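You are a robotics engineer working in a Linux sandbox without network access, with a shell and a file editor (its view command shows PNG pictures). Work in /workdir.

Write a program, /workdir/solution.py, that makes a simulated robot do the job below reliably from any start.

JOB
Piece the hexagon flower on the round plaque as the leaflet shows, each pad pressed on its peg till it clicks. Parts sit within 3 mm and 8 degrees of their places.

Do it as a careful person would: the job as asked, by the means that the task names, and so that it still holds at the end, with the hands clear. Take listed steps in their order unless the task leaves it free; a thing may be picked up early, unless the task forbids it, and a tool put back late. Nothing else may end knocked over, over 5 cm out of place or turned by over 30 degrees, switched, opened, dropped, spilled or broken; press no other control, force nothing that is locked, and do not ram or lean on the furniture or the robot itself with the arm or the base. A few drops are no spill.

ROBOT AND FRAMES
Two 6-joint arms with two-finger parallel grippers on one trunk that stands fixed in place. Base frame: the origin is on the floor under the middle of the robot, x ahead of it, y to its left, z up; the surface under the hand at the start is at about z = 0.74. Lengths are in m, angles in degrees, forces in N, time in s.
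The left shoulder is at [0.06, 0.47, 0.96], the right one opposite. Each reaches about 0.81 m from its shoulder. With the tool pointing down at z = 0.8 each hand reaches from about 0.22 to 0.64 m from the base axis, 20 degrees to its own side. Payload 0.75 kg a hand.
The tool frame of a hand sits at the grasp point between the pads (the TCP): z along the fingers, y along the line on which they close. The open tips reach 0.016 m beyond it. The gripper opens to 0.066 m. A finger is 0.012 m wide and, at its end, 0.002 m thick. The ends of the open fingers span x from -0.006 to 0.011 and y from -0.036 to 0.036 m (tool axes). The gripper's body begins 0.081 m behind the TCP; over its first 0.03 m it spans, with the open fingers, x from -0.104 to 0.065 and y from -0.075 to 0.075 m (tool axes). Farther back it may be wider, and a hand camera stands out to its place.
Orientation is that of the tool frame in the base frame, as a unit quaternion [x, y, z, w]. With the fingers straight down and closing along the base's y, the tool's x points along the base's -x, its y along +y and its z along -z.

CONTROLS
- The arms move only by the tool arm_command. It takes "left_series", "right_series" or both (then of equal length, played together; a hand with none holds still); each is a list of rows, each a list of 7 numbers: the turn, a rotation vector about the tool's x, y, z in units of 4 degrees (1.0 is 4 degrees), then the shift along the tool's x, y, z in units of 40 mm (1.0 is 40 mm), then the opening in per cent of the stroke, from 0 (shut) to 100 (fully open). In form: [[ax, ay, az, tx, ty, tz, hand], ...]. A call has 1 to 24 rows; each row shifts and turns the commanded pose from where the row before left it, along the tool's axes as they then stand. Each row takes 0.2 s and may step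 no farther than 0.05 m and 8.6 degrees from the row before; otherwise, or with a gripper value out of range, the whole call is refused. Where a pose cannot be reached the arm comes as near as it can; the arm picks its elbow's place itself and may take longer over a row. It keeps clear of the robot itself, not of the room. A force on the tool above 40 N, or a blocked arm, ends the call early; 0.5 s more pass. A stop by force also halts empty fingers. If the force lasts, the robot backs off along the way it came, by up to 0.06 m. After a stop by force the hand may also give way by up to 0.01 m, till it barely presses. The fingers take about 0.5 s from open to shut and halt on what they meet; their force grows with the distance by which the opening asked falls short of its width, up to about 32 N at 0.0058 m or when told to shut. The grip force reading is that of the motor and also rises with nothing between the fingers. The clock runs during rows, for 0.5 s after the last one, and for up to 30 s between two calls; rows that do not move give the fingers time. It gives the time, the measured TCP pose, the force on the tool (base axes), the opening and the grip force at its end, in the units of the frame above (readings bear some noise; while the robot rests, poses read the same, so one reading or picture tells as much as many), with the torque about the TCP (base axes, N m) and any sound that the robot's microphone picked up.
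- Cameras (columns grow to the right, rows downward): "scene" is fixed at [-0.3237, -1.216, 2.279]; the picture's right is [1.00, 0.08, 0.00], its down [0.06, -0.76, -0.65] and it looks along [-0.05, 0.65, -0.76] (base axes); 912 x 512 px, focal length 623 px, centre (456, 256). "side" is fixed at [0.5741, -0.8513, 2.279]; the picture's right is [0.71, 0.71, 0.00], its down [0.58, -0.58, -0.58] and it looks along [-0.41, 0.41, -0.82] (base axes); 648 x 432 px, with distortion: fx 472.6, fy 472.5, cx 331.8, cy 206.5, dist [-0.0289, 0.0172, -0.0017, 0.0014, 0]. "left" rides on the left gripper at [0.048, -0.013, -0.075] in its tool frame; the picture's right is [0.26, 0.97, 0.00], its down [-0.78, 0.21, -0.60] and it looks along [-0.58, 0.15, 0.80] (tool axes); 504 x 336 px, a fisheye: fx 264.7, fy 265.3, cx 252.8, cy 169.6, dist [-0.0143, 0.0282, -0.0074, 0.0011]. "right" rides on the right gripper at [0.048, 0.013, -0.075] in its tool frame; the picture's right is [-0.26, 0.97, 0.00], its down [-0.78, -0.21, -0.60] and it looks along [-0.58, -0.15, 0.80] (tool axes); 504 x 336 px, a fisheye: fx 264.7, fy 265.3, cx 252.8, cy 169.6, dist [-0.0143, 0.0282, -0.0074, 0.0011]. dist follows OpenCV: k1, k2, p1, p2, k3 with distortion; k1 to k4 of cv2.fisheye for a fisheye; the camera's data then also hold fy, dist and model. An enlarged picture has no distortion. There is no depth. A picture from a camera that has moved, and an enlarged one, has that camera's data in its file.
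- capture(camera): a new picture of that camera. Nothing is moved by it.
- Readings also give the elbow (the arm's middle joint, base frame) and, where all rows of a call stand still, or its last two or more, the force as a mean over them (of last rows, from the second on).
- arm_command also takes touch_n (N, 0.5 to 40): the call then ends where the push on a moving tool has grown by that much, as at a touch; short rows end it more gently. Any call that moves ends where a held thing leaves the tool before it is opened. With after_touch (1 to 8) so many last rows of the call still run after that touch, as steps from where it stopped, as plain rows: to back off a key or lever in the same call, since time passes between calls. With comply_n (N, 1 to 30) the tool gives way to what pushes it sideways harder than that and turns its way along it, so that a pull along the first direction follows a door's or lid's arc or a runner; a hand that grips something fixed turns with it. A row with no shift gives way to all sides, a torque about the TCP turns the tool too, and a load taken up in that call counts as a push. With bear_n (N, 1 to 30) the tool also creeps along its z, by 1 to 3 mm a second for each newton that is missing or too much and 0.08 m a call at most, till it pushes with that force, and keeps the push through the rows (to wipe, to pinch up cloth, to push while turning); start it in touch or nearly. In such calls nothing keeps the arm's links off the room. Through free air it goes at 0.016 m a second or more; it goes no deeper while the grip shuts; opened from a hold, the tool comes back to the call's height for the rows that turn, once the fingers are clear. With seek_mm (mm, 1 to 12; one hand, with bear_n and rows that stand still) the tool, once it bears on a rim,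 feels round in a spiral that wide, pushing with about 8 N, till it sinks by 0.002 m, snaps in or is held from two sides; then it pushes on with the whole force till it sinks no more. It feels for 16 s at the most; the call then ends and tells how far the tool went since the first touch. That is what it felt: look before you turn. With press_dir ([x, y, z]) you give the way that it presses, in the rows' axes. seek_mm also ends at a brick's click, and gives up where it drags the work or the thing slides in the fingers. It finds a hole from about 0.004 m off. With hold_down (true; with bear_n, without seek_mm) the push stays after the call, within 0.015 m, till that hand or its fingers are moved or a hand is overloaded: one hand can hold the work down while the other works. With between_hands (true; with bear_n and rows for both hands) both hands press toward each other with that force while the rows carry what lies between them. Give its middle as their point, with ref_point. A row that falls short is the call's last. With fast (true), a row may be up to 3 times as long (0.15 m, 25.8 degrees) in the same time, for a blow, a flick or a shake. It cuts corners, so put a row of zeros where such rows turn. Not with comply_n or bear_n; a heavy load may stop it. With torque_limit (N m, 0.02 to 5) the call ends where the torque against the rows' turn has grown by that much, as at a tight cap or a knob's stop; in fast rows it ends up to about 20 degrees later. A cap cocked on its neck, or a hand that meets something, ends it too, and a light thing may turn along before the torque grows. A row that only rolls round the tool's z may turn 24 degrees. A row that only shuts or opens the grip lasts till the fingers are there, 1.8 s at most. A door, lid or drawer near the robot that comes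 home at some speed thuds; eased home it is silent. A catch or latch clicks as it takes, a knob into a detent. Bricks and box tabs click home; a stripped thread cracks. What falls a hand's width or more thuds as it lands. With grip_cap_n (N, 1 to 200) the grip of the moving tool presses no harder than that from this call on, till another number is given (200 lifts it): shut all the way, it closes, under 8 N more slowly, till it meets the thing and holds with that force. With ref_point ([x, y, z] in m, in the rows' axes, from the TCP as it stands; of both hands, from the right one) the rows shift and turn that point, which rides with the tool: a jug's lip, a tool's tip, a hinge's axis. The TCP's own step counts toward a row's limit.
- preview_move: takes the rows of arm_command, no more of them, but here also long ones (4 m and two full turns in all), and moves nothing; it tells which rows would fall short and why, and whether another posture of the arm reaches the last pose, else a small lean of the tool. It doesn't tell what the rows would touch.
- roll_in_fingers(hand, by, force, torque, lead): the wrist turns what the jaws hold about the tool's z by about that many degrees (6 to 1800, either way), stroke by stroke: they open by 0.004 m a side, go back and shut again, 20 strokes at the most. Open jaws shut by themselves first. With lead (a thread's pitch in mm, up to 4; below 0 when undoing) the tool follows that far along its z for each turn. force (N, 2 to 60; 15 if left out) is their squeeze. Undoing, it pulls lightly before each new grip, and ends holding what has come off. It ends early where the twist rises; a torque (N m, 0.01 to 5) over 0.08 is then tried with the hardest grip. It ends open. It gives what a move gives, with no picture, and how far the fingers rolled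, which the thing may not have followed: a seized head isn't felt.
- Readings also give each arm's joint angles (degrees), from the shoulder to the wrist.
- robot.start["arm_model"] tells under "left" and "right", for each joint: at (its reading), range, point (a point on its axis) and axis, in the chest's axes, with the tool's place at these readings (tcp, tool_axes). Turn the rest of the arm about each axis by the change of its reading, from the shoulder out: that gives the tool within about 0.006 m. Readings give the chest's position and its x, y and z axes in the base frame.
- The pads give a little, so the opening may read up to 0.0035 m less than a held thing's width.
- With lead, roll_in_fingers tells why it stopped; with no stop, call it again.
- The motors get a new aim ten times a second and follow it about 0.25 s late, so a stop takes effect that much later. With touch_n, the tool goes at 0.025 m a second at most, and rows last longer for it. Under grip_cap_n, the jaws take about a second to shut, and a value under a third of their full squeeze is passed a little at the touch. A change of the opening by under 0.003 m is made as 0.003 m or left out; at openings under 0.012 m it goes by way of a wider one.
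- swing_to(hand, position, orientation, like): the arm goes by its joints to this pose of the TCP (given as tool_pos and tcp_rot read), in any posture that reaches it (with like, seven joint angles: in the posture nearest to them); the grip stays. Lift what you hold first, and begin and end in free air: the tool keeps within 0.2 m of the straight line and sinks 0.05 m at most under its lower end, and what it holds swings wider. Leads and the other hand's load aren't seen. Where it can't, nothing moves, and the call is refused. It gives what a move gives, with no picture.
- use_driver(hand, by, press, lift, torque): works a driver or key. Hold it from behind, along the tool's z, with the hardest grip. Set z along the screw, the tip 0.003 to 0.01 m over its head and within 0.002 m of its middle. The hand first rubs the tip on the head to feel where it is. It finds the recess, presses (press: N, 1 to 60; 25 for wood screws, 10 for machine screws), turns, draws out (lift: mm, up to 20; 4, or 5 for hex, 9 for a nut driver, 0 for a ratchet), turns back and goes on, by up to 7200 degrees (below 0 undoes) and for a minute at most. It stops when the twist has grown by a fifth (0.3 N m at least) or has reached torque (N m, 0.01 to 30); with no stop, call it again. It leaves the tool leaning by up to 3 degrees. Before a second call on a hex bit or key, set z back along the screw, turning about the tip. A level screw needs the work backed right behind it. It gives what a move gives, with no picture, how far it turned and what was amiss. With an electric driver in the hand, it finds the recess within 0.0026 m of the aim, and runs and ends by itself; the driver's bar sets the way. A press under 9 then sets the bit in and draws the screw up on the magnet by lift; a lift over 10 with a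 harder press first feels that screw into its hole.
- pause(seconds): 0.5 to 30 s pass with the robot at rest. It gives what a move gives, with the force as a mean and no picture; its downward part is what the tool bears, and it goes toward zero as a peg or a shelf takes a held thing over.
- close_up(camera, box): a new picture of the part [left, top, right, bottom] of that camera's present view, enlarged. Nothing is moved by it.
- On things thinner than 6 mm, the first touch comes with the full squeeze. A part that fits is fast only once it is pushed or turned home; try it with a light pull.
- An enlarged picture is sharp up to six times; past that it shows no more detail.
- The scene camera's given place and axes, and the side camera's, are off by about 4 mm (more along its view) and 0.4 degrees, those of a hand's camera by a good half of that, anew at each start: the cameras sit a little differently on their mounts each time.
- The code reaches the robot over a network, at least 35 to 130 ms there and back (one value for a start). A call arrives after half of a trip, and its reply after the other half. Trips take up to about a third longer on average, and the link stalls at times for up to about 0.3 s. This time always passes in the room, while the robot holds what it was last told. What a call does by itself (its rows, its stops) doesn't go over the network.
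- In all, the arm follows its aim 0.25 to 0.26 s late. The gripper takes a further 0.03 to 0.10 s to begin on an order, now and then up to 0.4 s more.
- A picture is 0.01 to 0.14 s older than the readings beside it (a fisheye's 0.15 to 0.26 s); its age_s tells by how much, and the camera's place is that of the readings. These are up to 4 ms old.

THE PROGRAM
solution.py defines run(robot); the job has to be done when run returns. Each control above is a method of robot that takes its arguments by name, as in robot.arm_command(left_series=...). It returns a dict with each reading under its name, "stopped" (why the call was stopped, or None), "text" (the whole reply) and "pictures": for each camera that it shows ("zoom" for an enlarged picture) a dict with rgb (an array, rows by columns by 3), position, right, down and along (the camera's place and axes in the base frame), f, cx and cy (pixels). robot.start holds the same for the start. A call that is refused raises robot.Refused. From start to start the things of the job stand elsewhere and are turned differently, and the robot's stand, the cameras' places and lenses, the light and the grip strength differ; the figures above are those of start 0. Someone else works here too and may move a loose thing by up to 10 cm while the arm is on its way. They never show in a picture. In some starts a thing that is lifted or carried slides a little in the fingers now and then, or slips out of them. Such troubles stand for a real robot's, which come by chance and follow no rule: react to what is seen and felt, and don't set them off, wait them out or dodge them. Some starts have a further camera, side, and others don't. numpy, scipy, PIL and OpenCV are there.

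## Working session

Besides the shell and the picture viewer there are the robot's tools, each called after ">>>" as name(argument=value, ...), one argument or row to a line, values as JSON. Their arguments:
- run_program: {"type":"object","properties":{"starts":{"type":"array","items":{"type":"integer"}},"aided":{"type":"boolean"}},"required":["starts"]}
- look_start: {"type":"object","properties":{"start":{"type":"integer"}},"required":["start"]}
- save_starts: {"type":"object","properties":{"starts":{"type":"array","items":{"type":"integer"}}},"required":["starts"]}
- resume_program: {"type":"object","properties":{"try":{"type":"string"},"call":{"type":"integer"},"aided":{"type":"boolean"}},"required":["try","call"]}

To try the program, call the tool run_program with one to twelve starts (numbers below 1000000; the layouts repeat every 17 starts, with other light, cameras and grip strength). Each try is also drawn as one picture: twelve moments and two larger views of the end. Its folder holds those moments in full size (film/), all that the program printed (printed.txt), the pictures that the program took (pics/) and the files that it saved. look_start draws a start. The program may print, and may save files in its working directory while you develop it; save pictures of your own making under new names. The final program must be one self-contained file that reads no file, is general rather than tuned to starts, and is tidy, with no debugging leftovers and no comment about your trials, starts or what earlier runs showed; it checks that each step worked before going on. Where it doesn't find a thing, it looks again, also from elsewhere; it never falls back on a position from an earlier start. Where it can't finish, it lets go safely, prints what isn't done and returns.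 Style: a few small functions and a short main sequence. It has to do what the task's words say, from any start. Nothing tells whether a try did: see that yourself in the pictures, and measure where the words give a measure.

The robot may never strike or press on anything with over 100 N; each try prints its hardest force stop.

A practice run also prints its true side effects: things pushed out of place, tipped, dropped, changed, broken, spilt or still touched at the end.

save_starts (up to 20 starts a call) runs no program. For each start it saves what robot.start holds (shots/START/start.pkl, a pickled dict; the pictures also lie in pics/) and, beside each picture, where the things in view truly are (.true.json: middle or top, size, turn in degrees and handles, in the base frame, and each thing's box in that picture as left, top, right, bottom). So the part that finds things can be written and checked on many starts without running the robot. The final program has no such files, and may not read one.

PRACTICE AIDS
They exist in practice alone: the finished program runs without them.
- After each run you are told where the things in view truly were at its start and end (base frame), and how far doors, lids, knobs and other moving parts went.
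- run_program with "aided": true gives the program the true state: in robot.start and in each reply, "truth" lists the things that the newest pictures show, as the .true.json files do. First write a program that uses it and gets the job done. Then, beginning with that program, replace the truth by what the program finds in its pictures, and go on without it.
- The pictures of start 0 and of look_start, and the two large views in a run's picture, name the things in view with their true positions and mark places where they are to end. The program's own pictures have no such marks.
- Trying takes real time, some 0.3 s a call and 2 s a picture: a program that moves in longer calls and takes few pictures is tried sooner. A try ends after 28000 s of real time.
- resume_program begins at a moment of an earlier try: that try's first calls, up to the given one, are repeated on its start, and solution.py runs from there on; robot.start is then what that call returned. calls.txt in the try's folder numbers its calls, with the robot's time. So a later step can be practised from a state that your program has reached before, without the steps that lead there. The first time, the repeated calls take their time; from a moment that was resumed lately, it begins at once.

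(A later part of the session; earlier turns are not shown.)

>>> run_program(
  starts=[2],
  aided=true,
)

```text
start 2: the program crashed; ended at 162 s after 199 calls; force stops 3, the hardest at 41 N; side effects: none; picture: runs/007_start2/film.png
truly, at the start (base frame, m): round plaque middle [0.385, 0.125, 0.751], turned -91.0 degrees; hexagon pad middle [0.224, 0.381, 0.761], turned -98.0 degrees; hexagon pad middle [0.311, -0.076, 0.761], turned -90.0 degrees; hexagon pad middle [0.465, 0.529, 0.761], turned 121.0 degrees; hexagon pad middle [0.234, -0.076, 0.761], turned -90.0 degrees; hexagon pad middle [0.4, -0.134, 0.761], turned 166.0 degrees; hexagon pad middle [0.344, 0.52, 0.761], turned -112.0 degrees; hexagon pad middle [0.387, 0.433, 0.761], turned -98.0 degrees; hexagon pad middle [0.492, 0.307, 0.758], turned -132.0 degrees; hexagon pad middle [0.235, 0.454, 0.761], turned -98.0 degrees; hexagon pad middle [0.311, -0.224, 0.761], turned -90.0 degrees; hexagon pad middle [0.245, 0.528, 0.761], turned -98.0 degrees; hexagon pad middle [0.431, -0.246, 0.761], turned 77.0 degrees; hexagon pad middle [0.234, -0.15, 0.761], turned -90.0 degrees; hexagon pad middle [0.488, -0.107, 0.761], turned 0.0 degrees; hexagon pad middle [0.397, 0.323, 0.761], turned 148.0 degrees
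truly, at the end (base frame, m): round plaque middle [0.385, 0.124, 0.751], turned -91.0 degrees; hexagon pad middle [0.391, 0.113, 0.773], turned -152.0 degrees; hexagon pad middle [0.311, -0.076, 0.761], turned -90.0 degrees; hexagon pad middle [0.386, 0.172, 0.769], turned 89.0 degrees; hexagon pad middle [0.234, -0.076, 0.761], turned -90.0 degrees; hexagon pad middle [0.4, -0.134, 0.761], turned 166.0 degrees; hexagon pad middle [0.344, 0.52, 0.761], turned -112.0 degrees; hexagon pad middle [0.441, 0.134, 0.773], turned -88.0 degrees; hexagon pad middle [0.492, 0.307, 0.758], turned -132.0 degrees; hexagon pad middle [0.235, 0.454, 0.761], turned -98.0 degrees; hexagon pad middle [0.311, -0.224, 0.761], turned -90.0 degrees; hexagon pad middle [0.245, 0.528, 0.761], turned -98.0 degrees; hexagon pad middle [0.431, -0.246, 0.761], turned 77.0 degrees; hexagon pad middle [0.234, -0.15, 0.761], turned -90.0 degrees; hexagon pad middle [0.488, -0.107, 0.761], turned 0.0 degrees; hexagon pad middle [0.397, 0.323, 0.761], turned 148.0 degrees
  89.8] F [-5.3  4.7 16. ] seen [ 3.9  2.8 13.6] [ 0.8 -0.2 92.5] inhand [-0.5 -0.1  0.6] [ 2.  -1.6  1.8] ['stops so far: 2, the hardest at 41 N']
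{'stopped': None, 'clock': 152.0, "left joints allow a turn about the tool's z of": [180.0, -170.0], 'stops so far': '2, the hardest at 41 N', 'pictures': {}}
0.03 read [ 4.4  6.9 11.6] [-1.9 -2.3 89.9] F [-8.   7.2 20.3] seen [ 4.1  5.6 12.5] [-0.1  0.5 92.1] inhand [-0.9  0.1  1. ] [ 2.4 -1.8  2.4] ['stops so far: 2, the hardest at 41 N']
{'stopped': None, 'clock': 154.1, "left joints allow a turn about the tool's z of": [180.0, -160.0], 'stops so far': '2, the hardest at 41 N', 'pictures': {}}
0.036 read [ 6.1  9.1 11.5] [-2.3 -2.9 89.8] F [-13.2  12.4  28.2] seen [ 5.6  7.3 12.4] [-0.3  0.4 92.6] inhand [-1.2  0.4  0.9] [ 3.3 -2.2  2.9] ['stops so far: 2, the hardest at 41 N']
{'stopped': None, 'clock': 156.1, "left joints allow a turn about the tool's z of": [180.0, -160.0], 'stops so far': '2, the hardest at 41 N', 'pictures': {}}
STOP clock: 157.7
left_tool_pos: [0.4355, 0.14, 0.791]
left_tcp_rot: [0.341, 0.911, -0.063, 0.224]
left_contact_force: [-0.9, 1.2, 0.7]
left_torque: [-0.07, -0.03, -0.09]
left_grip_width: 0.0154
left_gripper_force: 31.0
left_joint angles: [42.4, 30.7, 0.0, 106.0, -9.8, 16.8, 10.0]
left_elbow: [0.2111, 0.3321, 1.188]
right_tool_pos: [0.2486, -0.2989, 1.0006]
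right_tcp_rot: [0.002, 1.0, 0.006, 0.003]
rig
0.042 read [ 7.1 10.4 11.6] [-2.3 -3.4 89.7] F [-0.7  1.9  0.7] seen [ 6.9  8.8 12.4] [ 0.5  0.3 92.7] inhand [-1.1  0.3  1. ] [ 3.8 -3.1  3.1] ['stops so far: 3, the hardest at 41 N', 'stopped in row 2 (left hand): the force on the tool passed its limit at 40 N (the readings are from after the stop); the commanded pose is now the measured one']
{'stopped': None, 'clock': 158.4, "left joints allow a turn about the tool's z of": [180.0, -160.0], 'stops so far': '3, the hardest at 41 N', 'pictures': {}}
Traceback (most recent call last):
  File "solution.py", line 405, in run
    g=refine_plaque(v,PL); S=g[0]@pose(place=SITES[site]); r=fit_pad(v,raised(S,.006),sign); print('after',r['n'],desc(inv(S)@r['T']))
                                                                                                           ~^^^^^
TypeError: 'NoneType' object is not subscriptable
```

```bash
cd /workdir && ls dev runs && cat dev/vis.py
```

```text
dev:
base.py
e1.py
e2.py
e3.py
e4.py
fit_fingers.py
geo.py
hand.py
kin.py
mont.py
vis.py

runs:
002_start0
003_start0
004_start1
004_start13
004_start15
004_start6
005_start2
006_start2
007_start2
import cv2
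import numpy as np
from scipy import ndimage as ndi
from scipy.optimize import least_squares, linear_sum_assignment
from scipy.spatial.transform import Rotation as Rot

DOT = 0.00624
DOTS = DOT * np.array([(x, k, 0) for k in range(-3, 4) for x in np.arange(-4, 4) + k % 2 / 2
                       if 2 - abs(k) / 2 - 9 * (abs(k) > 1) <= abs(x) <= 3 - abs(k) / 2])
KNOB_R, KNOB_H = 0.0082, 0.014
PAD_TOP = 0.760


def pose(turn=(0, 0, 0), place=(0, 0, 0)):
    T = np.eye(4)
    T[:3, :3] = Rot.from_rotvec(turn, degrees=True).as_matrix()
    T[:3, 3] = place
    return T

inv = np.linalg.inv
norm = np.linalg.norm

def carry(T, points):
    return np.asarray(points, float) @ T[:3, :3].T + T[:3, 3]

def lean(T):
    return np.degrees(np.arccos(min(1, abs(T[2, 2]))))

def heading(T):
    return np.degrees(np.arctan2(T[1, 0], T[0, 0]))

class View:
    def __init__(self, pic, T=None):
        self.pic = pic
        self.rgb = pic['rgb'].astype(np.float32)
        if T is None:
            T = pose(place=pic['position'])
            T[:3, :3] = Rot.from_matrix(np.c_[pic['right'], pic['down'], pic['along']]).as_matrix()
        self.T = T

    def pixels(self, T, points):
        p, X = self.pic, carry(inv(self.T) @ T, points)
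        r = np.hypot(X[..., 0], X[..., 1]) + 1e-12
        t = np.arctan2(r, X[..., 2])
        s = t * np.polyval([*p['dist'][::-1], 1], t * t) / r
        return np.stack([p['cx'] + p['f'] * s * X[..., 0], p['cy'] + p['fy'] * s * X[..., 1]], -1)

    def inside(self, uv, margin=3):
        h, w = self.rgb.shape[:2]
        return (uv > margin).all(-1) & (uv < [w - 1 - margin, h - 1 - margin]).all(-1)

    def patch(self, T, n, res):
        y, x = np.mgrid[-n:n + 1, -n:n + 1] * res
        uv = self.pixels(T, np.stack([x, y, 0 * x], -1)).astype(np.float32)
        return cv2.remap(self.rgb, uv[..., 0], uv[..., 1], cv2.INTER_CUBIC, borderMode=cv2.BORDER_REPLICATE).clip(0, 255), self.inside(uv)

    def fit(self, T, points, uv, hold=0.02):
        def misfit(v):
            return np.r_[(self.pixels(T @ pose(v[:3], v[3:] / 1000), points) - uv).ravel(), hold * v]
        s = least_squares(misfit, np.zeros(6), loss='cauchy', f_scale=0.5)
        return T @ pose(s.x[:3], s.x[3:] / 1000), norm(s.fun[:-6].reshape(-1, 2), axis=1)

def blur(a, s):
    return cv2.GaussianBlur(a, (0, 0), s)

def shade(rgb):
    return np.log(rgb + 20).mean(-1)

def spots(rgb, res, colour):
    m = -np.log(rgb[..., 0] + 20) if colour == 'white' else np.log(rgb[..., 2] + 20)
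    return blur(m, 0.0008 / res) - blur(m, 0.002 / res)

def dot_stencil(angle):
    t, line = np.zeros((49, 49), np.float32), np.arange(-24, 25)
    for dx, w in ((0, 1), (DOT / 2, -0.5), (-DOT / 2, -0.5)):
        for x, y, _ in carry(pose((0, 0, angle)), DOTS + [dx, 0, 0]) * 1000:
            t += w * np.outer((1 - abs(line - y)).clip(0), (1 - abs(line - x)).clip(0))
    return t.ravel() / len(DOTS)

ANGLES = np.arange(-90, 90, 5)
STENCILS = np.array([dot_stencil(a) for a in ANGLES]).T

def colour_at(view, T, points):
    uv = view.pixels(T, points)
    uv = uv[view.inside(uv)].round().astype(int)
    if not len(uv):
        return None
    r, g, b = np.median(view.rgb[uv[:, 1], uv[:, 0]], axis=0) + 1
    if r > 1.7 * g and g < 1.9 * b:
        return 'red'
    if g > 1.15 * r and g > 1.3 * b:
        return 'green'
    return 'yellow' if g > 2 * b else 'white'

def peak(w):
    """Sub-pixel top of a score map, relative to its middle; None on its border or on a ridge."""
    j, i = np.unravel_index(w.argmax(), w.shape)
    if 0 < i < w.shape[1] - 1 and 0 < j < w.shape[0] - 1:
        c = w[j - 1:j + 2, i - 1:i + 2]
        xx, yy, xy = c[1] @ [1, -2, 1], c[:, 1] @ [1, -2, 1], (c[0, 0] + c[2, 2] - c[0, 2] - c[2, 0]) / 4
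        if xx * yy - xy ** 2 > 0.1 * (xx + yy) ** 2:
            shift = np.linalg.solve([[xx, xy], [xy, yy]], [c[1, 0] - c[1, 2], c[0, 1] - c[2, 1]]) / 2
            return np.r_[[i, j] + shift.clip(-1, 1) - len(w) // 2, 0]

def find_dots(view, T, colour, reach=0.002):
    res, n = 0.0004, 66
    rgb, seen = view.patch(T, n, res)
    m, light = spots(rgb, res, colour), blur(rgb.max(-1), 1) * seen
    eye = carry(inv(T), view.T[:3, 3])
    top = eye[:2] * -KNOB_H / max(eye[2] - KNOB_H, 0.01)
    k, dots = round(reach / res), []
    for d in DOTS:
        t = np.clip(d[:2] @ top / (top @ top + 1e-12), 0, 1)
        i, j = np.round(d[:2] / res).astype(int) + n
        w = m[j - k:j + k + 1, i - k:i + k + 1]
        at = peak(w)
        if at is not None and w.max() > 0.008 and norm(d[:2] - t * top) > KNOB_R * (1 + 0.15 * t) + 0.0017:
            a, b = (at[:2] + [i, j]).round().astype(int)
            around = light[b - 5:b + 6, a - 5:a + 6]
            if around.min() > 0.62 * np.median(around):
                dots.append([*d, *(at + [i - n, j - n, 0]) * res, w.max()])
    dots = np.reshape(dots, (-1, 7))
    if len(dots):
        dots = dots[abs(np.log(dots[:, 6] / np.median(dots[:, 6]))) < 0.9]
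    return dots[:, :3], view.pixels(T, dots[:, 3:6])

def refine_pad(view, T, colour, least=12):
    for reach in (0.0028, 0.002, 0.0016):
        points, uv = find_dots(view, T, colour, reach)
        if len(points) < least:
            return None
        T, miss = view.fit(T, points, uv)
    good = miss < 0.15 + 0.0003 * view.pic['f'] / norm(T[:3, 3] - view.T[:3, 3])
    if good.sum() >= least and colour_at(view, T, points[good] - np.sign(points[good]) * [DOT / 2, 0, 0]) == colour:
        return dict(T=T, colour=colour, n=good.sum(), points=points[good], uv=uv[good], miss=miss[good].mean())

def match_dots(view, T, colour, slack, turn=90, count=3):
    rgb, seen = view.patch(T, 24 + slack, 0.001)
    m = spots(rgb, 0.001, colour) * seen
    m = np.tanh(m / (1.5 * np.median(abs(m[slack + 4:-slack - 4, slack + 4:-slack - 4])) + 0.004)).astype(np.float32)
    s = np.lib.stride_tricks.sliding_window_view(m, (49, 49)).reshape(2 * slack + 1, -1, 49 * 49) @ STENCILS
    s *= abs(ANGLES) <= turn
    tops = np.argwhere((s == ndi.maximum_filter(s, 5, mode='nearest')) & (s > 0.3))
    tops = sorted(tops, key=lambda t: -s[tuple(t)])[:count]
    return [(s[j, i, a], T @ pose((0, 0, ANGLES[a]), ((i - slack) / 1000, (j - slack) / 1000, 0))) for j, i, a in tops]

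def best_fit(view, guesses, colour, least):
    fits = [refine_pad(view, T, colour, least) for _, T in guesses]
    return max(filter(None, fits), key=lambda f: f['n'] - f['miss'], default=None)

LEANS = [(13 * np.cos(a), 13 * np.sin(a), 0) for a in np.arange(6) * np.pi / 3]

def fit_pad(view, T, colour):
    first = best_fit(view, match_dots(view, T, colour, 12, count=2), colour, 12)
    if not first or first['n'] < 20:
        guesses = [g for turn in LEANS for g in match_dots(view, T @ pose(turn), colour, 12, count=1)]
        guesses = [g for g in sorted(guesses, key=lambda g: -g[0])[:3] if g[0] > 0.6]
        first = best_fit(view, guesses + ([(0, first['T'])] if first else []), colour, 12)
    return first and best_fit(view, [(0, first['T'])] + match_dots(view, first['T'], colour, 8), colour, 12)

def find_pads(view):
    centre = pose(place=[*view.T[:2, 3] + 0.3 * view.T[:2, 2] * (view.T[2, 3] - PAD_TOP), PAD_TOP])
    n = int(1000 * min(0.3, 1.3 * (view.T[2, 3] - PAD_TOP)))
    rgb, seen = view.patch(centre, n, 0.001)
    m = blur(shade(rgb), 1.0)
    xx, yy, xy = (cv2.Sobel(m, -1, *d, ksize=3) for d in ((2, 0), (0, 2), (1, 1)))
    blob = np.sqrt(np.maximum(0, xx * yy - xy ** 2 - 0.1 * (xx + yy) ** 2))
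    e = blur(np.tanh(blob / 0.05) * seen * (rgb.max(-1) > 50), 11)
    pads = []
    for j, i in np.argwhere((e == ndi.maximum_filter(e, 35)) & (e > 0.08)):
        T = centre @ pose(place=((i - n) / 1000, (j - n) / 1000, 0))
        colour = colour_at(view, T, 0.6 * DOTS)
        pad = colour and fit_pad(view, T, colour)
        if pad and all(norm(pad['T'][:2, 3] - p['T'][:2, 3]) > 0.03 for p in pads):
            pads.append(pad)
    return pads

PITCH = 0.048
SITES = PITCH * np.array(sorted([(i + j / 2, j * 3 ** .5 / 2, 0) for i in range(-2, 3) for j in range(-2, 3) if abs(i + j) <= 2], key=lambda s: round(norm(s), 2)))
PEG_TOP = 0.762

def find_peg(view, T, reach=0.004):
    res = 0.00025; k = int(reach / res); n = 48 + k
    rgb, seen = view.patch(T, n, res)
    core = slice(n - 36, n + 37)
    if not seen[core, core].all():
        return None
    m = blur(np.log(rgb + 20), 1.2)
    gx, gy = cv2.Sobel(m, -1, 1, 0), cv2.Sobel(m, -1, 0, 1)
    eye = carry(inv(T), view.T[:3, 3])
    score = 0; parts=[]
    for a in np.arange(3) * np.pi / 3:
        nrm, tan = np.array([np.cos(a), np.sin(a)]), np.array([-np.sin(a), np.cos(a)])
        g = np.sqrt(np.maximum(0, norm(gx * nrm[0] + gy * nrm[1], axis=2) - norm(gx * tan[0] + gy * tan[1], axis=2)))
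        t = np.zeros((97, 97), np.uint8)
        for side in (1, -1):
            for half, depth in ((0.0052, 0), (0.007, 0.0018)):
                ends = side * half * nrm + np.outer([-.5, .5], tan) * half
                ends = (ends * eye[2] + eye[:2] * depth) / (eye[2] + depth)
                cv2.line(t, *[tuple(int(v) for v in np.round((e / res + 48) * 16)) for e in ends], 255, 1, cv2.LINE_AA, 4)
        parts.append(cv2.matchTemplate(g.astype(np.float32), t.astype(np.float32) / int(t.sum()), cv2.TM_CCORR))
    score = np.cbrt(np.prod(np.maximum(parts,1e-6), axis=0))
    b, a = np.unravel_index(score.argmax(), score.shape)
    if not (0 < a < 2 * k and 0 < b < 2 * k):
        return None
    w = score
    off = [(w[b, a - 1] - w[b, a + 1]) / 2 / (w[b, a - 1] + w[b, a + 1] - 2 * w[b, a] - 1e-9), (w[b - 1, a] - w[b + 1, a]) / 2 / (w[b - 1, a] + w[b + 1, a] - 2 * w[b, a] - 1e-9)]
    top = rgb[48 + b - 14:48 + b + 15, 48 + a - 14:48 + a + 15].reshape(-1, 3)
    around = rgb[48 + b - 40:48 + b + 41, 48 + a - 40:48 + a + 41].reshape(-1, 3)
    r, g, bl = np.median(top, axis=0)
    if not (r > g > bl and r > 1.3 * bl and g > 1.1 * np.percentile(around[:, 1], 30)) or np.percentile(around[:,0], 3) < 0.3*r:
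        return None
    return view.pixels(T, [(a + off[0] - k) * res, (b + off[1] - k) * res, 0]), w[b, a]

def refine_plaque(view, T):
    for reach in (0.008, 0.004, 0.002):
        got = [(s, find_peg(view, T @ pose(place=s), reach)) for s in SITES]
        got = [(s, *g) for s, g in got if g]
        if len(got) < 3: return None
        T, miss = view.fit(T, np.array([g[0] for g in got]), np.array([g[1] for g in got]))
    return T, miss, got
```

```bash
cd /workdir && cat dev/kin.py dev/hand.py dev/e4.py
```

```text
class Chain:
    def __init__(s, m, chest):
        use = [0, 1, 3, 4, 5, 6]
        s.use = use
        s.at = np.array(m['at'])[use]; s.pt = np.array(m['point'])[use] + chest
        s.ax = np.array(m['axis'])[use]; s.ax /= norm(s.ax, axis=1)[:, None]; s.range = np.array(m['range'])[use]
        s.T0 = pose(place=np.array(m['tcp']) + chest); s.T0[:3, :3] = Rot.from_matrix(np.array(m['tool_axes']).T).as_matrix()
    def fk(s, q, jac=False):
        T = np.eye(4); ax = []; pt = []
        for a, p, d in zip(s.ax, s.pt, q - s.at):
            ax.append(T[:3, :3] @ a); pt.append(carry(T, p))
            S = pose(a * d); S[:3, 3] = p - S[:3, :3] @ p; T = T @ S
        T = T @ s.T0
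        return (T, np.vstack([np.cross(ax, T[:3, 3] - np.array(pt)).T, np.array(ax).T])) if jac else T
    def ik(s, T, q):
        q = np.array(q, float)
        for i in range(30):
            C, J = s.fk(q, True)
            e = np.r_[T[:3, 3] - C[:3, 3], Rot.from_matrix(T[:3, :3] @ C[:3, :3].T).as_rotvec()]
            if norm(e) < 1e-6: break
            q += np.degrees(np.linalg.solve(J.T @ J + 1e-6 * np.eye(6), J.T @ e)).clip(-15, 15)
        return q
def Tof(p,R):
    T=np.eye(4); T[:3,:3]=R; T[:3,3]=p; return T

FINGER = np.array([(-.0046, .033, 0), (-.002, .033, .016), (.0078, .033, .016), (.0078, .035, .016), (.0104, .044, 0)])
TIP = np.array([0.003, 0, 0.016])
PLAY = np.array([0.33, 0.75, 0.5, 0.2, 0.15, 0.25])

def tool(place, yaw=0, tilt=0):
    return pose((0, 0, yaw), place) @ pose((0, 180 - tilt, 0))

def raised(T, dz):
    return pose(place=(0, 0, dz)) @ T

def gap(A, B):
    return np.r_[B[:3, 3] - A[:3, 3], Rot.from_matrix(B[:3, :3] @ A[:3, :3].T).as_rotvec()]

def fit_mount(view):
    m = blur(shade(view.rgb), 0.8)
    def score(shifts):
        total = 0
        for s in (1, -1):
            for a, b in ((0, 1), (1, 2), (3, 4)):
                uv = view.pixels(np.eye(4), np.linspace(FINGER[a], FINGER[b], 12)[1:-1] * [1, s, 1] - shifts[:, None])
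                d = uv[:, -1:] - uv[:, :1]
                n = 1.2 * s * d[..., ::-1] * [1, -1] / norm(d, axis=2, keepdims=True)
                out, on = (ndi.map_coordinates(m, [u[..., 1], u[..., 0]], order=1) for u in (uv + n, uv - n))
                total += np.tanh(2 * (out - on)).mean(1) / 6
        return total
    best, grid = np.zeros(3), np.mgrid[-9:10, -9:10, -9:10].reshape(3, -1).T
    for step in (0.001, 0.0002):
        s = score(best + grid * step)
        best = best + grid[s.argmax()] * step
    return pose(place=best) @ view.T, s.max()

class Hand:
    def __init__(self, robot, side):
        self.robot, self.side = robot, side
        self.chain = Chain(robot.start['arm_model'][side], np.array(robot.start['chest position']))
        self.take(robot.start)
        self.aim, self.grip, self.skew = self.read, 100, np.eye(4)
        self.edges = np.array([-PLAY, PLAY])
        view = View(robot.start['pictures'][side])
        view.T = inv(self.read) @ view.T
        self.given = view.T
        self.mount, q = fit_mount(view)
        self.sounds = []

    def take(self, reply):
        self.reply = reply
        self.read = pose(Rot.from_quat(reply[self.side + '_tcp_rot']).as_rotvec(degrees=True), reply[self.side + '_tool_pos'])
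        self.q = np.delete(reply[self.side + '_joint angles'], 2)
        self.width = reply[self.side + '_grip_width']
        self.force = np.array(reply[self.side + '_contact_force'])

    @property
    def at(self):
        return self.read @ self.skew

    def send(self, aims, step=0.04, rest=0, **options):
        rows = []
        for T in aims:
            d = gap(self.aim, T)
            n = max(1, int(np.ceil(max(norm(d[:3]) / step, np.degrees(norm(d[3:])) / 8))))
            for _ in range(n):
                R = self.aim[:3, :3]
                rows.append([*np.degrees(R.T @ d[3:]) / n / 4, *R.T @ d[:3] / n / 0.04, self.grip])
                self.aim = pose(place=self.aim[:3, 3] + d[:3] / n)
                self.aim[:3, :3] = Rot.from_rotvec(d[3:] / n).as_matrix() @ R
        rows = np.array(rows + [[0] * 6 + [self.grip]] * rest, float).tolist()
        for i in range(0, len(rows), 24):
            self.take(self.robot.arm_command(**{self.side + '_series': rows[i:i + 24]}, **options))
            if self.reply['stopped']:
                print('STOP', self.reply['text'][:400])
                self.aim = self.read
                return False
        return True

    def move(self, T, **k):
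        return self.send([T @ inv(self.skew)], **k)

    def settle(self, T, tol=0.001, tries=6):
        goal = T @ inv(self.skew)
        for n in range(tries + 1):
            d = gap(self.read, goal)
            if n == tries or norm(d[:2]) < tol and abs(d[2]) < 1.5 * tol and np.degrees(norm(d[3:])) < 0.8:
                return n, d[:3] * 1e3
            q = self.chain.ik(self.read, self.q)
            c = self.chain.ik(self.aim, q)
            J = self.chain.fk(q, True)[1]
            need = self.chain.ik(goal, q) - q
            need[3:] *= abs(need[3:]) > 0.4
            if abs(need).max() < 3:
                need[:3] = np.degrees(np.linalg.lstsq(J[:3, :3], d[:3] - J[:3, 3:] @ np.radians(need[3:]), rcond=0.03)[0])
            use, up = abs(need) > 0.04, (need > 0).astype(int)
            c = np.where(use, q + need + self.edges[up, range(6)], c)
            self.send([self.chain.fk(c)], step=0.01)
            now = self.chain.ik(self.read, q)
            lag, seen = c - now, self.edges[up, range(6)]
            went = (now - q) * np.sign(need) > 0.08
            change = np.where(went, 0.8 * (lag - seen), np.sign(need) * np.maximum(0.1, 0.8 * abs(need))) * use
            self.edges[up, range(6)] += change
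            self.edges[1 - up, range(6)] += 0.5 * change * went

    def look(self):
        self.send([], rest=1)
        pic = self.robot.capture(camera=self.side)['pictures'][self.side]
        view = View(pic)
        view.T = view.T @ inv(self.given) @ self.skew @ self.mount
        return view

    def level(self, view, up):
        axis = np.cross(up / norm(up), [0, 0, 1])
        was = self.at
        fix = pose(place=was[:3, 3]) @ pose(np.degrees(axis)) @ pose(place=-was[:3, 3])
        self.skew = inv(self.read) @ fix @ was
        view.T = fix @ view.T
        return fix
import pickle
np.set_printoptions(precision=2, suppress=True, linewidth=200)
def desc(T): return '%s %s'%((T[:3,3]*1e3).round(1),np.r_[np.degrees(T[:2,2]),heading(T)].round(1))
N=[0]
def keep(h,v,name):
    N[0]+=1; cv2.imwrite(f'{N[0]:02d}{name}.png',v.pic['rgb'][...,::-1]); pickle.dump(dict(pic=v.pic,T=v.T,at=h.at),open(f'{N[0]:02d}{name}.pkl','wb'))
def run(robot):
    L,R=Hand(robot,'left'),Hand(robot,'right')
    tr=robot.start['truth']; pl=np.array(tr[0]['centre']); PL=pose((0,0,tr[0]['yaw']),[*pl[:2],PEG_TOP])
    R.move(tool([.25,-.3,1.0]))
    h=L
    for idx,site,tilt in ((1,0,0),(3,1,0),(6,2,25)):
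        p=np.array(tr[idx]['centre']); S=PL@pose(place=SITES[site])
        want=np.degrees(np.arctan2(S[1,3]-.47,S[0,3]-.06))
        h.grip=60
        yaw=0 if not tilt else -20
        h.send([raised(h.aim,.03)]); h.move(tool([*p[:2],.86],yaw,tilt))
        for hover in (.03,None):
            v=h.look(); keep(h,v,'pad'); P=min(find_pads(v),key=lambda d:norm(d['T'][:2,3]-p[:2]))
            sign=P['colour']; T=P['T']; print('pad',P['n'],desc(T)); T=h.level(v,T[:3,2])@T
            rel=(want-heading(PL)-30); y=heading(T)+rel; y=yaw+(y-yaw+30)%60-30
            G=tool(carry(T,[0,0,.002+.005*np.sin(np.radians(tilt))]),y,tilt)@pose(place=-TIP)
            if hover: h.move(raised(G,hover)); print(h.settle(raised(G,hover),.002))
        print(h.settle(raised(G,.01),.001)); print(h.settle(G,.001))
        v=h.look(); keep(h,v,'pre'); r=refine_pad(v,T,sign); print('pad in hand before',desc(inv(h.at)@r['T']) if r else None, 'planned',desc(inv(G)@T))
        h.grip=0; h.send([],rest=4); print(h.width,h.reply['left_gripper_force'])
        h.send([raised(h.aim,.06)]); v=h.look(); keep(h,v,'held')
        r=best_fit(v,match_dots(v,h.at@inv(G)@T,sign,4,20),sign,7); H=inv(h.at)@r['T']; print('held',r['n'],desc(H),'change',desc(inv(inv(G)@T)@H))
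        def target(PL):
            c=[PL@pose((0,0,30+60*k),SITES[site]+[0,0,.006])@inv(H) for k in range(6)]
            return min(c,key=lambda C:norm(gap(C,tool([0,0,0],want,tilt))[3:]))
        h.move(raised(target(PL),.07))
        for hover in (.025,.012,.012):
            v=h.look(); keep(h,v,'plq'); PL,miss,got=refine_plaque(v,PL); print('plaque',len(miss),miss.mean().round(2),desc(PL)); PL=h.level(v,PL[:3,2])@PL
            S=PL@pose(place=SITES[site]); print('   pad over site',desc(inv(S)@h.at@H))
            print(h.settle(raised(target(PL),hover)))
        base=h.aim
        for dz in (.008,.012,.016,.020,.025,.030,.036,.042):
            h.send([raised(base,-dz)],step=.005); txt=[l for l in h.reply['text'].split('\n') if not l.startswith(('left_','right_','chest','clock','left joints'))]
            v=h.look(); keep(h,v,'press'); r=refine_pad(v,h.at@H,sign,8); g=refine_plaque(v,PL)
            print(dz,'read',desc(inv(S)@h.at@H),'F',h.force,'seen',desc(inv(g[0]@pose(place=SITES[site]))@r['T']) if r and g else None,'inhand',desc(inv(H)@inv(h.at)@r['T']) if r else None,txt)
            if 'click' in h.reply['text'] or txt: print({k:v for k,v in h.reply.items() if k not in('text','truth') and not k.startswith(('left_','right_','chest'))}); 
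            if 'click' in str(txt): break
        h.send([h.read]); h.grip=50; h.send([],rest=2); h.send([raised(h.aim,.05)]); v=h.look(); keep(h,v,'after')
        g=refine_plaque(v,PL); S=g[0]@pose(place=SITES[site]); r=fit_pad(v,raised(S,.006),sign); print('after',r['n'],desc(inv(S)@r['T']))
```

```bash
cd /workdir && cut -c1-400 runs/007_start2/printed.txt | head -150; ls runs/007_start2
```

```text
pad 25 [223.  385.3 759.8] [ 0.6  1.1 -9.9]
(2, array([-0.44,  0.42, -1.18]))
pad 26 [223.7 385.1 759.7] [-0.1 -0.9 -9.9]
(4, array([0.02, 0.29, 0.56]))
(4, array([ 0.12, -0.31, -0.74]))
pad in hand before [ 2.5 -0.4 18. ] [  -1.1    0.1 -165.7] planned [ 3.  0. 18.] [   0.    -0.  -165.7]
0.0154 31.1
held 13 [ 2.3  0.4 18.1] [  -0.2   -0.9 -165.4] change [ 0.6  0.5 -0.1] [ 0.4 -0.8 -0.3]
plaque 9 0.78 [385.  129.4 761.9] [  0.3  -0.9 -92.6]
   pad over site [-3.1  2.1 76.8] [-0.2 -0.4 32.4]
(6, array([ 0.17, -0.26,  0.48]))
plaque 7 0.47 [385.6 127.6 761.9] [  0.    0.  -92.6]
   pad over site [-0.5 -0.1 30.8] [ 0.4  0.1 29.7]
(6, array([ 0.53,  0.02, -1.43]))
plaque 4 0.06 [385.7 127.7 762.2] [  0.    0.  -92.7]
   pad over site [-0.1 -0.7 19.2] [ 0.3  0.  29.9]
(0, array([ 0.71, -0.02, -1.2 ]))
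0.008 read [ 1.8  1.5 19. ] [-0.2 -0.5 29.9] F [ 1.5 -2.1  0.5] seen [ 1.9  1.3 19.3] [-0.3  0.  30. ] inhand [-0.3 -0.2  0.1] [0.2 0.5 0.1] []
0.012 read [ 2.8  2.8 18.6] [-0.6 -0.9 29.9] F [ 2.4 -3.6  3.1] seen [ 2.8  2.4 19.1] [-0.7 -0.5 30. ] inhand [-0.2 -0.4  0.5] [0.1 0.3 0.1] []
0.016 read [ 2.9  3.3 15.2] [-0.6 -0.9 29.9] F [ 0.2 -0.2  3.2] seen [ 2.9  2.8 15.4] [-0.6 -0.3 30.1] inhand [-0.3 -0.3  0.1] [0.2 0.4 0.1] []
0.02 read [ 3.1  3.7 12.6] [-0.6 -1.  29.9] F [ 2.  -1.7  5.6] seen [ 3.2  3.1 12.9] [-0.7 -0.6 30.1] inhand [-0.4 -0.4  0.1] [0.2 0.4 0.2] []
0.025 read [ 3.4  4.1 12.5] [-0.8 -1.1 29.9] F [-1.5  0.6 12. ] seen [ 3.4  3.4 12.9] [-0.7  0.1 29.8] inhand [-0.4 -0.5  0.3] [ 0.7  0.9 -0.2] []
0.03 read [ 4.5  5.4 12. ] [-1.1 -1.5 29.9] F [-4.   4.  17.8] seen [ 4.3  4.3 12.7] [ 0.9  1.4 29.3] inhand [-0.7 -0.4  0.4] [ 3.3  1.5 -0.6] []
0.036 read [ 6.8  7.9 10.7] [-1.7 -2.  30. ] F [-4.8  3.3 19. ] seen [ 7.9  5.1 11.2] [ 8.8  6.3 29.7] inhand [-1.8 -0.5  0.8] [11.6  2.8 -1.5] []
0.042 read [ 7.6  9.2 10.6] [-1.9 -2.4 30. ] F [-6.3  5.2 27.1] seen [ 5.2  7.9 11.8] [ 6.   7.  27.5] inhand [-1.6 -0.5  1. ] [13.   3.6 -2.1] []
after 22 [ 6.7  8.  11.5] [ 7.6  8.6 25.9]
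pad 27 [465.  528.5 760.1] [-0.4 -0.  29.9]
(2, array([-1.41, -0.39, -1.13]))
pad 26 [464.6 528.4 760.3] [ 0.5 -0.3 29.9]
(4, array([-0.28,  0.7 , -1.25]))
(2, array([-0.08, -1.  ,  0.85]))
pad in hand before [ 3.3 -0.7 16.8] [ -0.5  -0.2 140.8] planned [ 3.  0. 18.] [ -0.   -0.  140.7]
0.0154 31.5
held 13 [ 4.   0.3 16.9] [ -0.    1.4 140.4] change [-0.6  0.9  1.1] [0.9 1.1 0.4]
plaque 7 0.39 [384.7 127.7 762. ] [  0.1   0.4 -92.6]
   pad over site [-4.   0.8 76.8] [ 0.6 -0.1 89.7]
(2, array([-0.25, -0.67,  0.4 ]))
plaque 7 0.46 [384.7 128.  761.8] [ -0.2  -0.1 -92.6]
   pad over site [-1.8  0.5 30.3] [ 0.3  0.4 90.4]
(2, array([0.81, 0.17, 1.07]))
plaque 6 0.29 [384.3 127.8 761.9] [  0.1   0.  -92.6]
   pad over site [ 0.1 -0.8 16.8] [-0.2 -0.  90. ]
(0, array([0.78, 0.02, 1.19]))
0.008 read [ 0.4 -0.3  8.9] [-0.3 -0.1 90. ] F [1.6 0.3 3.5] seen [ 0.6 -0.6  9.1] [-0.  -0.1 90.3] inhand [-0.1  0.2  0.2] [ 0.1 -0.1  0.2] []
0.012 read [0.5 0.  7.8] [-0.3 -0.2 89.9] F [1.6 0.5 7.9] seen [ 0.5 -0.3  8.4] [-0.8  0.3 90.1] inhand [-0.2  0.1  0.5] [ 0.3 -0.   0.3] []
0.016 read [0.5 0.4 7.5] [-0.3 -0.4 89.9] F [ 2.3  1.6 11.8] seen [0.4 0.  8. ] [-1.1  0.2 90.1] inhand [-0.3  0.1  0.4] [0.2 0.1 0.3] []
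0.02 read [0.4 0.5 7.3] [-0.4 -0.4 89.9] F [-1.1  3.2 17.6] seen [ 1.2 -0.3  7.3] [ 2.  -1.9 90.6] inhand [-0.1  0.2  0.5] [ 0.3 -0.1  0.3] []
0.025 read [0.  0.4 6.2] [-0.4 -0.4 90. ] F [-2.7  3.1 25.7] seen [ 0.3 -0.1  6.9] [-0.2  0.3 90.6] inhand [-0.1 -0.   1.1] [1.1 0.3 0.3] ['heard: snap']
{'stopped': None, 'clock': 97.5, "left joints allow a turn about the tool's z of": [170.0, -170.0], 'pictures': {}}
0.03 read [0.1 0.6 6.2] [-0.4 -0.4 89.9] F [-9.4 10.5 33.5] seen [-0.1  0.1  7.1] [-1.4  1.2 90.3] inhand [-0.1  0.   1.1] [1.2 0.3 0.4] []
STOP clock: 101.1
left_tool_pos: [0.3893, 0.1725, 0.7849]
left_tcp_rot: [0.362, 0.932, 0.015, -0.001]
left_contact_force: [1.2, 0.0, 0.9]
left_torque: [-0.33, 0.1, -0.14]
left_grip_width: 0.0154
left_gripper_force: 30.3
left_joint angles: [42.8, 33.7, 0.0, 96.1, -1.9, 51.1, 1.6]
left_elbow: [0.2191, 0.3229, 1.177]
right_tool_pos: [0.2488, -0.299, 1.0006]
right_tcp_rot: [0.002, 1.0, 0.006, 0.003]
right_
0.036 read [0.1 0.3 6.2] [-0.3 -0.5 89.8] F [ 1.9 -1.6  1.1] seen [ 0.4 -0.2  6.9] [-0.1  0.3 90.5] inhand [-0.2  0.   1.1] [1.3 0.4 0.5] ['stops so far: 1, the hardest at 41 N', 'stopped in row 2 (left hand): the force on the tool passed its limit at 41 N (the readings are from after the stop); the commanded pose is now the measured one']
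{'stopped': None, 'clock': 101.8, "left joints allow a turn about the tool's z of": [170.0, -170.0], 'stops so far': '1, the hardest at 41 N', 'pictures': {}}
STOP clock: 104.2
left_tool_pos: [0.3893, 0.1725, 0.7849]
left_tcp_rot: [0.362, 0.932, 0.015, -0.001]
left_contact_force: [1.4, -1.9, 0.6]
left_torque: [-0.38, 0.13, -0.1]
left_grip_width: 0.0154
left_gripper_force: 31.0
left_joint angles: [42.8, 33.7, 0.0, 96.1, -1.9, 51.0, 1.6]
left_elbow: [0.2191, 0.3229, 1.177]
right_tool_pos: [0.2488, -0.299, 1.0006]
right_tcp_rot: [0.002, 1.0, 0.006, 0.003]
right
0.042 read [0.1 0.3 6.2] [-0.3 -0.5 89.8] F [ 1.8 -0.6  0.5] seen [ 0.3 -0.1  7. ] [-0.4  0.6 90.4] inhand [-0.2  0.   1.2] [1.3 0.4 0.5] ['stops so far: 2, the hardest at 41 N', 'stopped in row 7 (left hand): the force on the tool passed its limit at 40 N (the readings are from after the stop); the commanded pose is now the measured one']
{'stopped': None, 'clock': 104.9, "left joints allow a turn about the tool's z of": [170.0, -170.0], 'stops so far': '2, the hardest at 41 N', 'pictures': {}}
after 23 [0. 0. 7.] [ -0.4   0.  -89.7]
pad 21 [385.9 427.4 760.2] [-0.5  0.1 -9.7]
(6, array([ 1.25, -0.97,  1.73]))
pad 20 [387.3 429.3 760.4] [ 0.2 -0.1 -9.8]
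(3, array([-0.2 ,  0.84, -0.24]))
(1, array([0.7 , 0.04, 0.26]))
pad in hand before [ 3.1  0.7 19.3] [-23.9  -0.5 138.7] planned [ 4.7 -0.  19.7] [-24.2   0.  138.8]
0.0154 30.7
held 12 [ 8.9  3.1 16.5] [-23.6   1.3 139.3] change [-2.   5.6  1.2] [ 0.3  1.5 -0.6]
plaque 5 0.24 [385.7 129.4 760.6] [  0.1  -1.  -92.4]
   pad over site [-2.2 -3.8 78.7] [-0.9 -0.  89.7]
(3, array([-0.34, -0.87,  0.55]))
plaque 6 0.11 [385.4 128.3 760.6] [ -0.2   0.1 -92.6]
   pad over site [-0.4  1.1 30.6] [ 0.2  0.  90.1]
(4, array([ 0.83, -0.25,  1.08]))
plaque 5 0.62 [385.2 128.3 760.9] [  0.1  -0.1 -92.5]
   pad over site [-0.3 -0.9 17.1] [-0.4 -0.  90.2]
(0, array([ 0.86, -0.49,  0.91]))
0.008 read [ 1.3  2.1 18.2] [-0.8 -0.9 89.9] F [ 3.4 -3.4  1.8] seen [ 1.2  1.7 18.3] [-0.6 -1.4 90.9] inhand [-0.3 -0.4  0.1] [-0.5 -0.3  1.1] ['stops so far: 2, the hardest at 41 N']
{'stopped': None, 'clock': 144.6, "left joints allow a turn about the tool's z of": [180.0, -170.0], 'stops so far': '2, the hardest at 41 N', 'pictures': {}}
0.012 read [ 1.7  2.7 16.9] [-1.  -1.2 89.8] F [ 2.7 -2.4  2.2] seen [ 1.7  2.5 16.9] [-1.  -1.7 90.7] inhand [-0.1 -0.3  0.1] [-0.4 -0.3  1.1] ['stops so far: 2, the hardest at 41 N']
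{'stopped': None, 'clock': 146.4, "left joints allow a turn about the tool's z of": [180.0, -170.0], 'stops so far': '2, the hardest at 41 N', 'pictures': {}}
0.016 read [ 1.5  2.5 12.8] [-0.9 -1.2 89.9] F [ 1.5 -0.1  4.5] seen [ 1.4  2.6 12.7] [-0.2 -0.2 90.8] inhand [-0.2  0.1  0.2] [-0.2 -0.3  1. ] ['stops so far: 2, the hardest at 41 N']
{'stopped': None, 'clock': 148.2, "left joints allow a turn about the tool's z of": [180.0, -170.0], 'stops so far': '2, the hardest at 41 N', 'pictures': {}}
0.02 read [ 2.3  3.9 12.5] [-1.3 -1.6 89.7] F [-0.1  0.2  8.4] seen [ 2.4  3.  12.8] [-1.2 -2.3 91.2] inhand [-0.4 -0.1  0.3] [ 0.  -0.5  1.3] ['stops so far: 2, the hardest at 41 N']
{'stopped': None, 'clock': 150.0, "left joints allow a turn about the tool's z of": [180.0, -170.0], 'stops so far': '2, the hardest at 41 N', 'pictures': {}}
0.025 read [ 3.3  5.5 12. ] [-1.5 -2.  89.8] F [-5.3  4.7 16. ] seen [ 3.9  2.8 13.6] [ 0.8 -0.2 92.5] inhand [-0.5 -0.1  0.6] [ 2.  -1.6  1.8] ['stops so far: 2, the hardest at 41 N']
{'stopped': None, 'clock': 152.0, "left joints allow a turn about the tool's z of": [180.0, -170.0], 'stops so far': '2, the hardest at 41 N', 'pictures': {}}
0.03 read [ 4.4  6.9 11.6] [-1.9 -2.3 89.9] F [-8.   7.2 20.3] seen [ 4.1  5.6 12.5] [-0.1  0.5 92.1] inhand [-0.9  0.1  1. ] [ 2.4 -1.8  2.4] ['stops so far: 2, the hardest at 41 N']
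{'stopped': None, 'clock': 154.1, "left joints allow a turn about the tool's z of": [180.0, -160.0], 'stops so far': '2, the hardest at 41 N', 'pictures': {}}
0.036 read [ 6.1  9.1 11.5] [-2.3 -2.9 89.8] F [-13.2  12.4  28.2] seen [ 5.6  7.3 12.4] [-0.3  0.4 92.6] inhand [-1.2  0.4  0.9] [ 3.3 -2.2  2.9] ['stops so far: 2, the hardest at 41 N']
{'stopped': None, 'clock': 156.1, "left joints allow a turn about the tool's z of": [180.0, -160.0], 'stops so far': '2, the hardest at 41 N', 'pictures': {}}
STOP clock: 157.7
left_tool_pos: [0.4355, 0.14, 0.791]
left_tcp_rot: [0.341, 0.911, -0.063, 0.224]
left_contact_force: [-0.9, 1.2, 0.7]
left_torque: [-0.07, -0.03, -0.09]
left_grip_width: 0.0154
left_gripper_force: 31.0
left_joint angles: [42.4, 30.7, 0.0, 106.0, -9.8, 16.8, 10.0]
left_elbow: [0.2111, 0.3321, 1.188]
right_tool_pos: [0.2486, -0.2989, 1.0006]
right_tcp_rot: [0.002, 1.0, 0.006, 0.003]
rig
0.042 read [ 7.1 10.4 11.6] [-2.3 -3.4 89.7] F [-0.7  1.9  0.7] seen [ 6.9  8.8 12.4] [ 0.5  0.3 92.7] inhand [-1.1  0.3  1. ] [ 3.8 -3.1  3.1] ['stops so far: 3, the hardest at 41 N', 'stopped in row 2 (left hand): the force on the tool passed its limit at 40 N (the readings are from after the stop); the commanded pose is now the measured one']
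{'stopped': None, 'clock': 158.4, "left joints allow a turn about the tool's z of": [180.0, -160.0], 'stops so far': '3, the hardest at 41 N', 'pictures': {}}
Traceback (most recent call last):
  File "solution.py", line 405, in run
    g=refine_plaque(v,PL); S=g[0]@pose(place=SITES[site]); r=fit_pad(v,raised(S,.006),sign); print('after',r['n'],desc(inv(S)@r['T']))
                                                                                                           ~^^^^^
TypeError: 'NoneType' object is not subscriptable
01pad.pkl
01pad.png
02pad.pkl
02pad.png
03pre.pkl
03pre.png
04held.pkl
04held.png
05plq.pkl
05plq.png
06plq.pkl
06plq.png
07plq.pkl
07plq.png
08press.pkl
08press.png
09press.pkl
09press.png
10press.pkl
10press.png
11press.pkl
11press.png
12press.pkl
12press.png
13press.pkl
13press.png
14press.pkl
14press.png
15press.pkl
15press.png
16after.pkl
16after.png
17pad.pkl
17pad.png
18pad.pkl
18pad.png
19pre.pkl
19pre.png
20held.pkl
20held.png
21plq.pkl
21plq.png
22plq.pkl
22plq.png
23plq.pkl
23plq.png
24press.pkl
24press.png
25press.pkl
25press.png
26press.pkl
26press.png
27press.pkl
27press.png
28press.pkl
28press.png
29press.pkl
29press.png
30press.pkl
30press.png
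31press.pkl
31press.png
32after.pkl
32after.png
33pad.pkl
33pad.png
34pad.pkl
34pad.png
35pre.pkl
35pre.png
36held.pkl
36held.png
37plq.pkl
37plq.png
38plq.pkl
38plq.png
39plq.pkl
39plq.png
40press.pkl
40press.png
41press.pkl
41press.png
42press.pkl
42press.png
43press.pkl
43press.png
44press.pkl
44press.png
45press.pkl
45press.png
46press.pkl
46press.png
47press.pkl
47press.png
48after.pkl
48after.png
calls.txt
film
film.png
pics
printed.txt
solution.py
```

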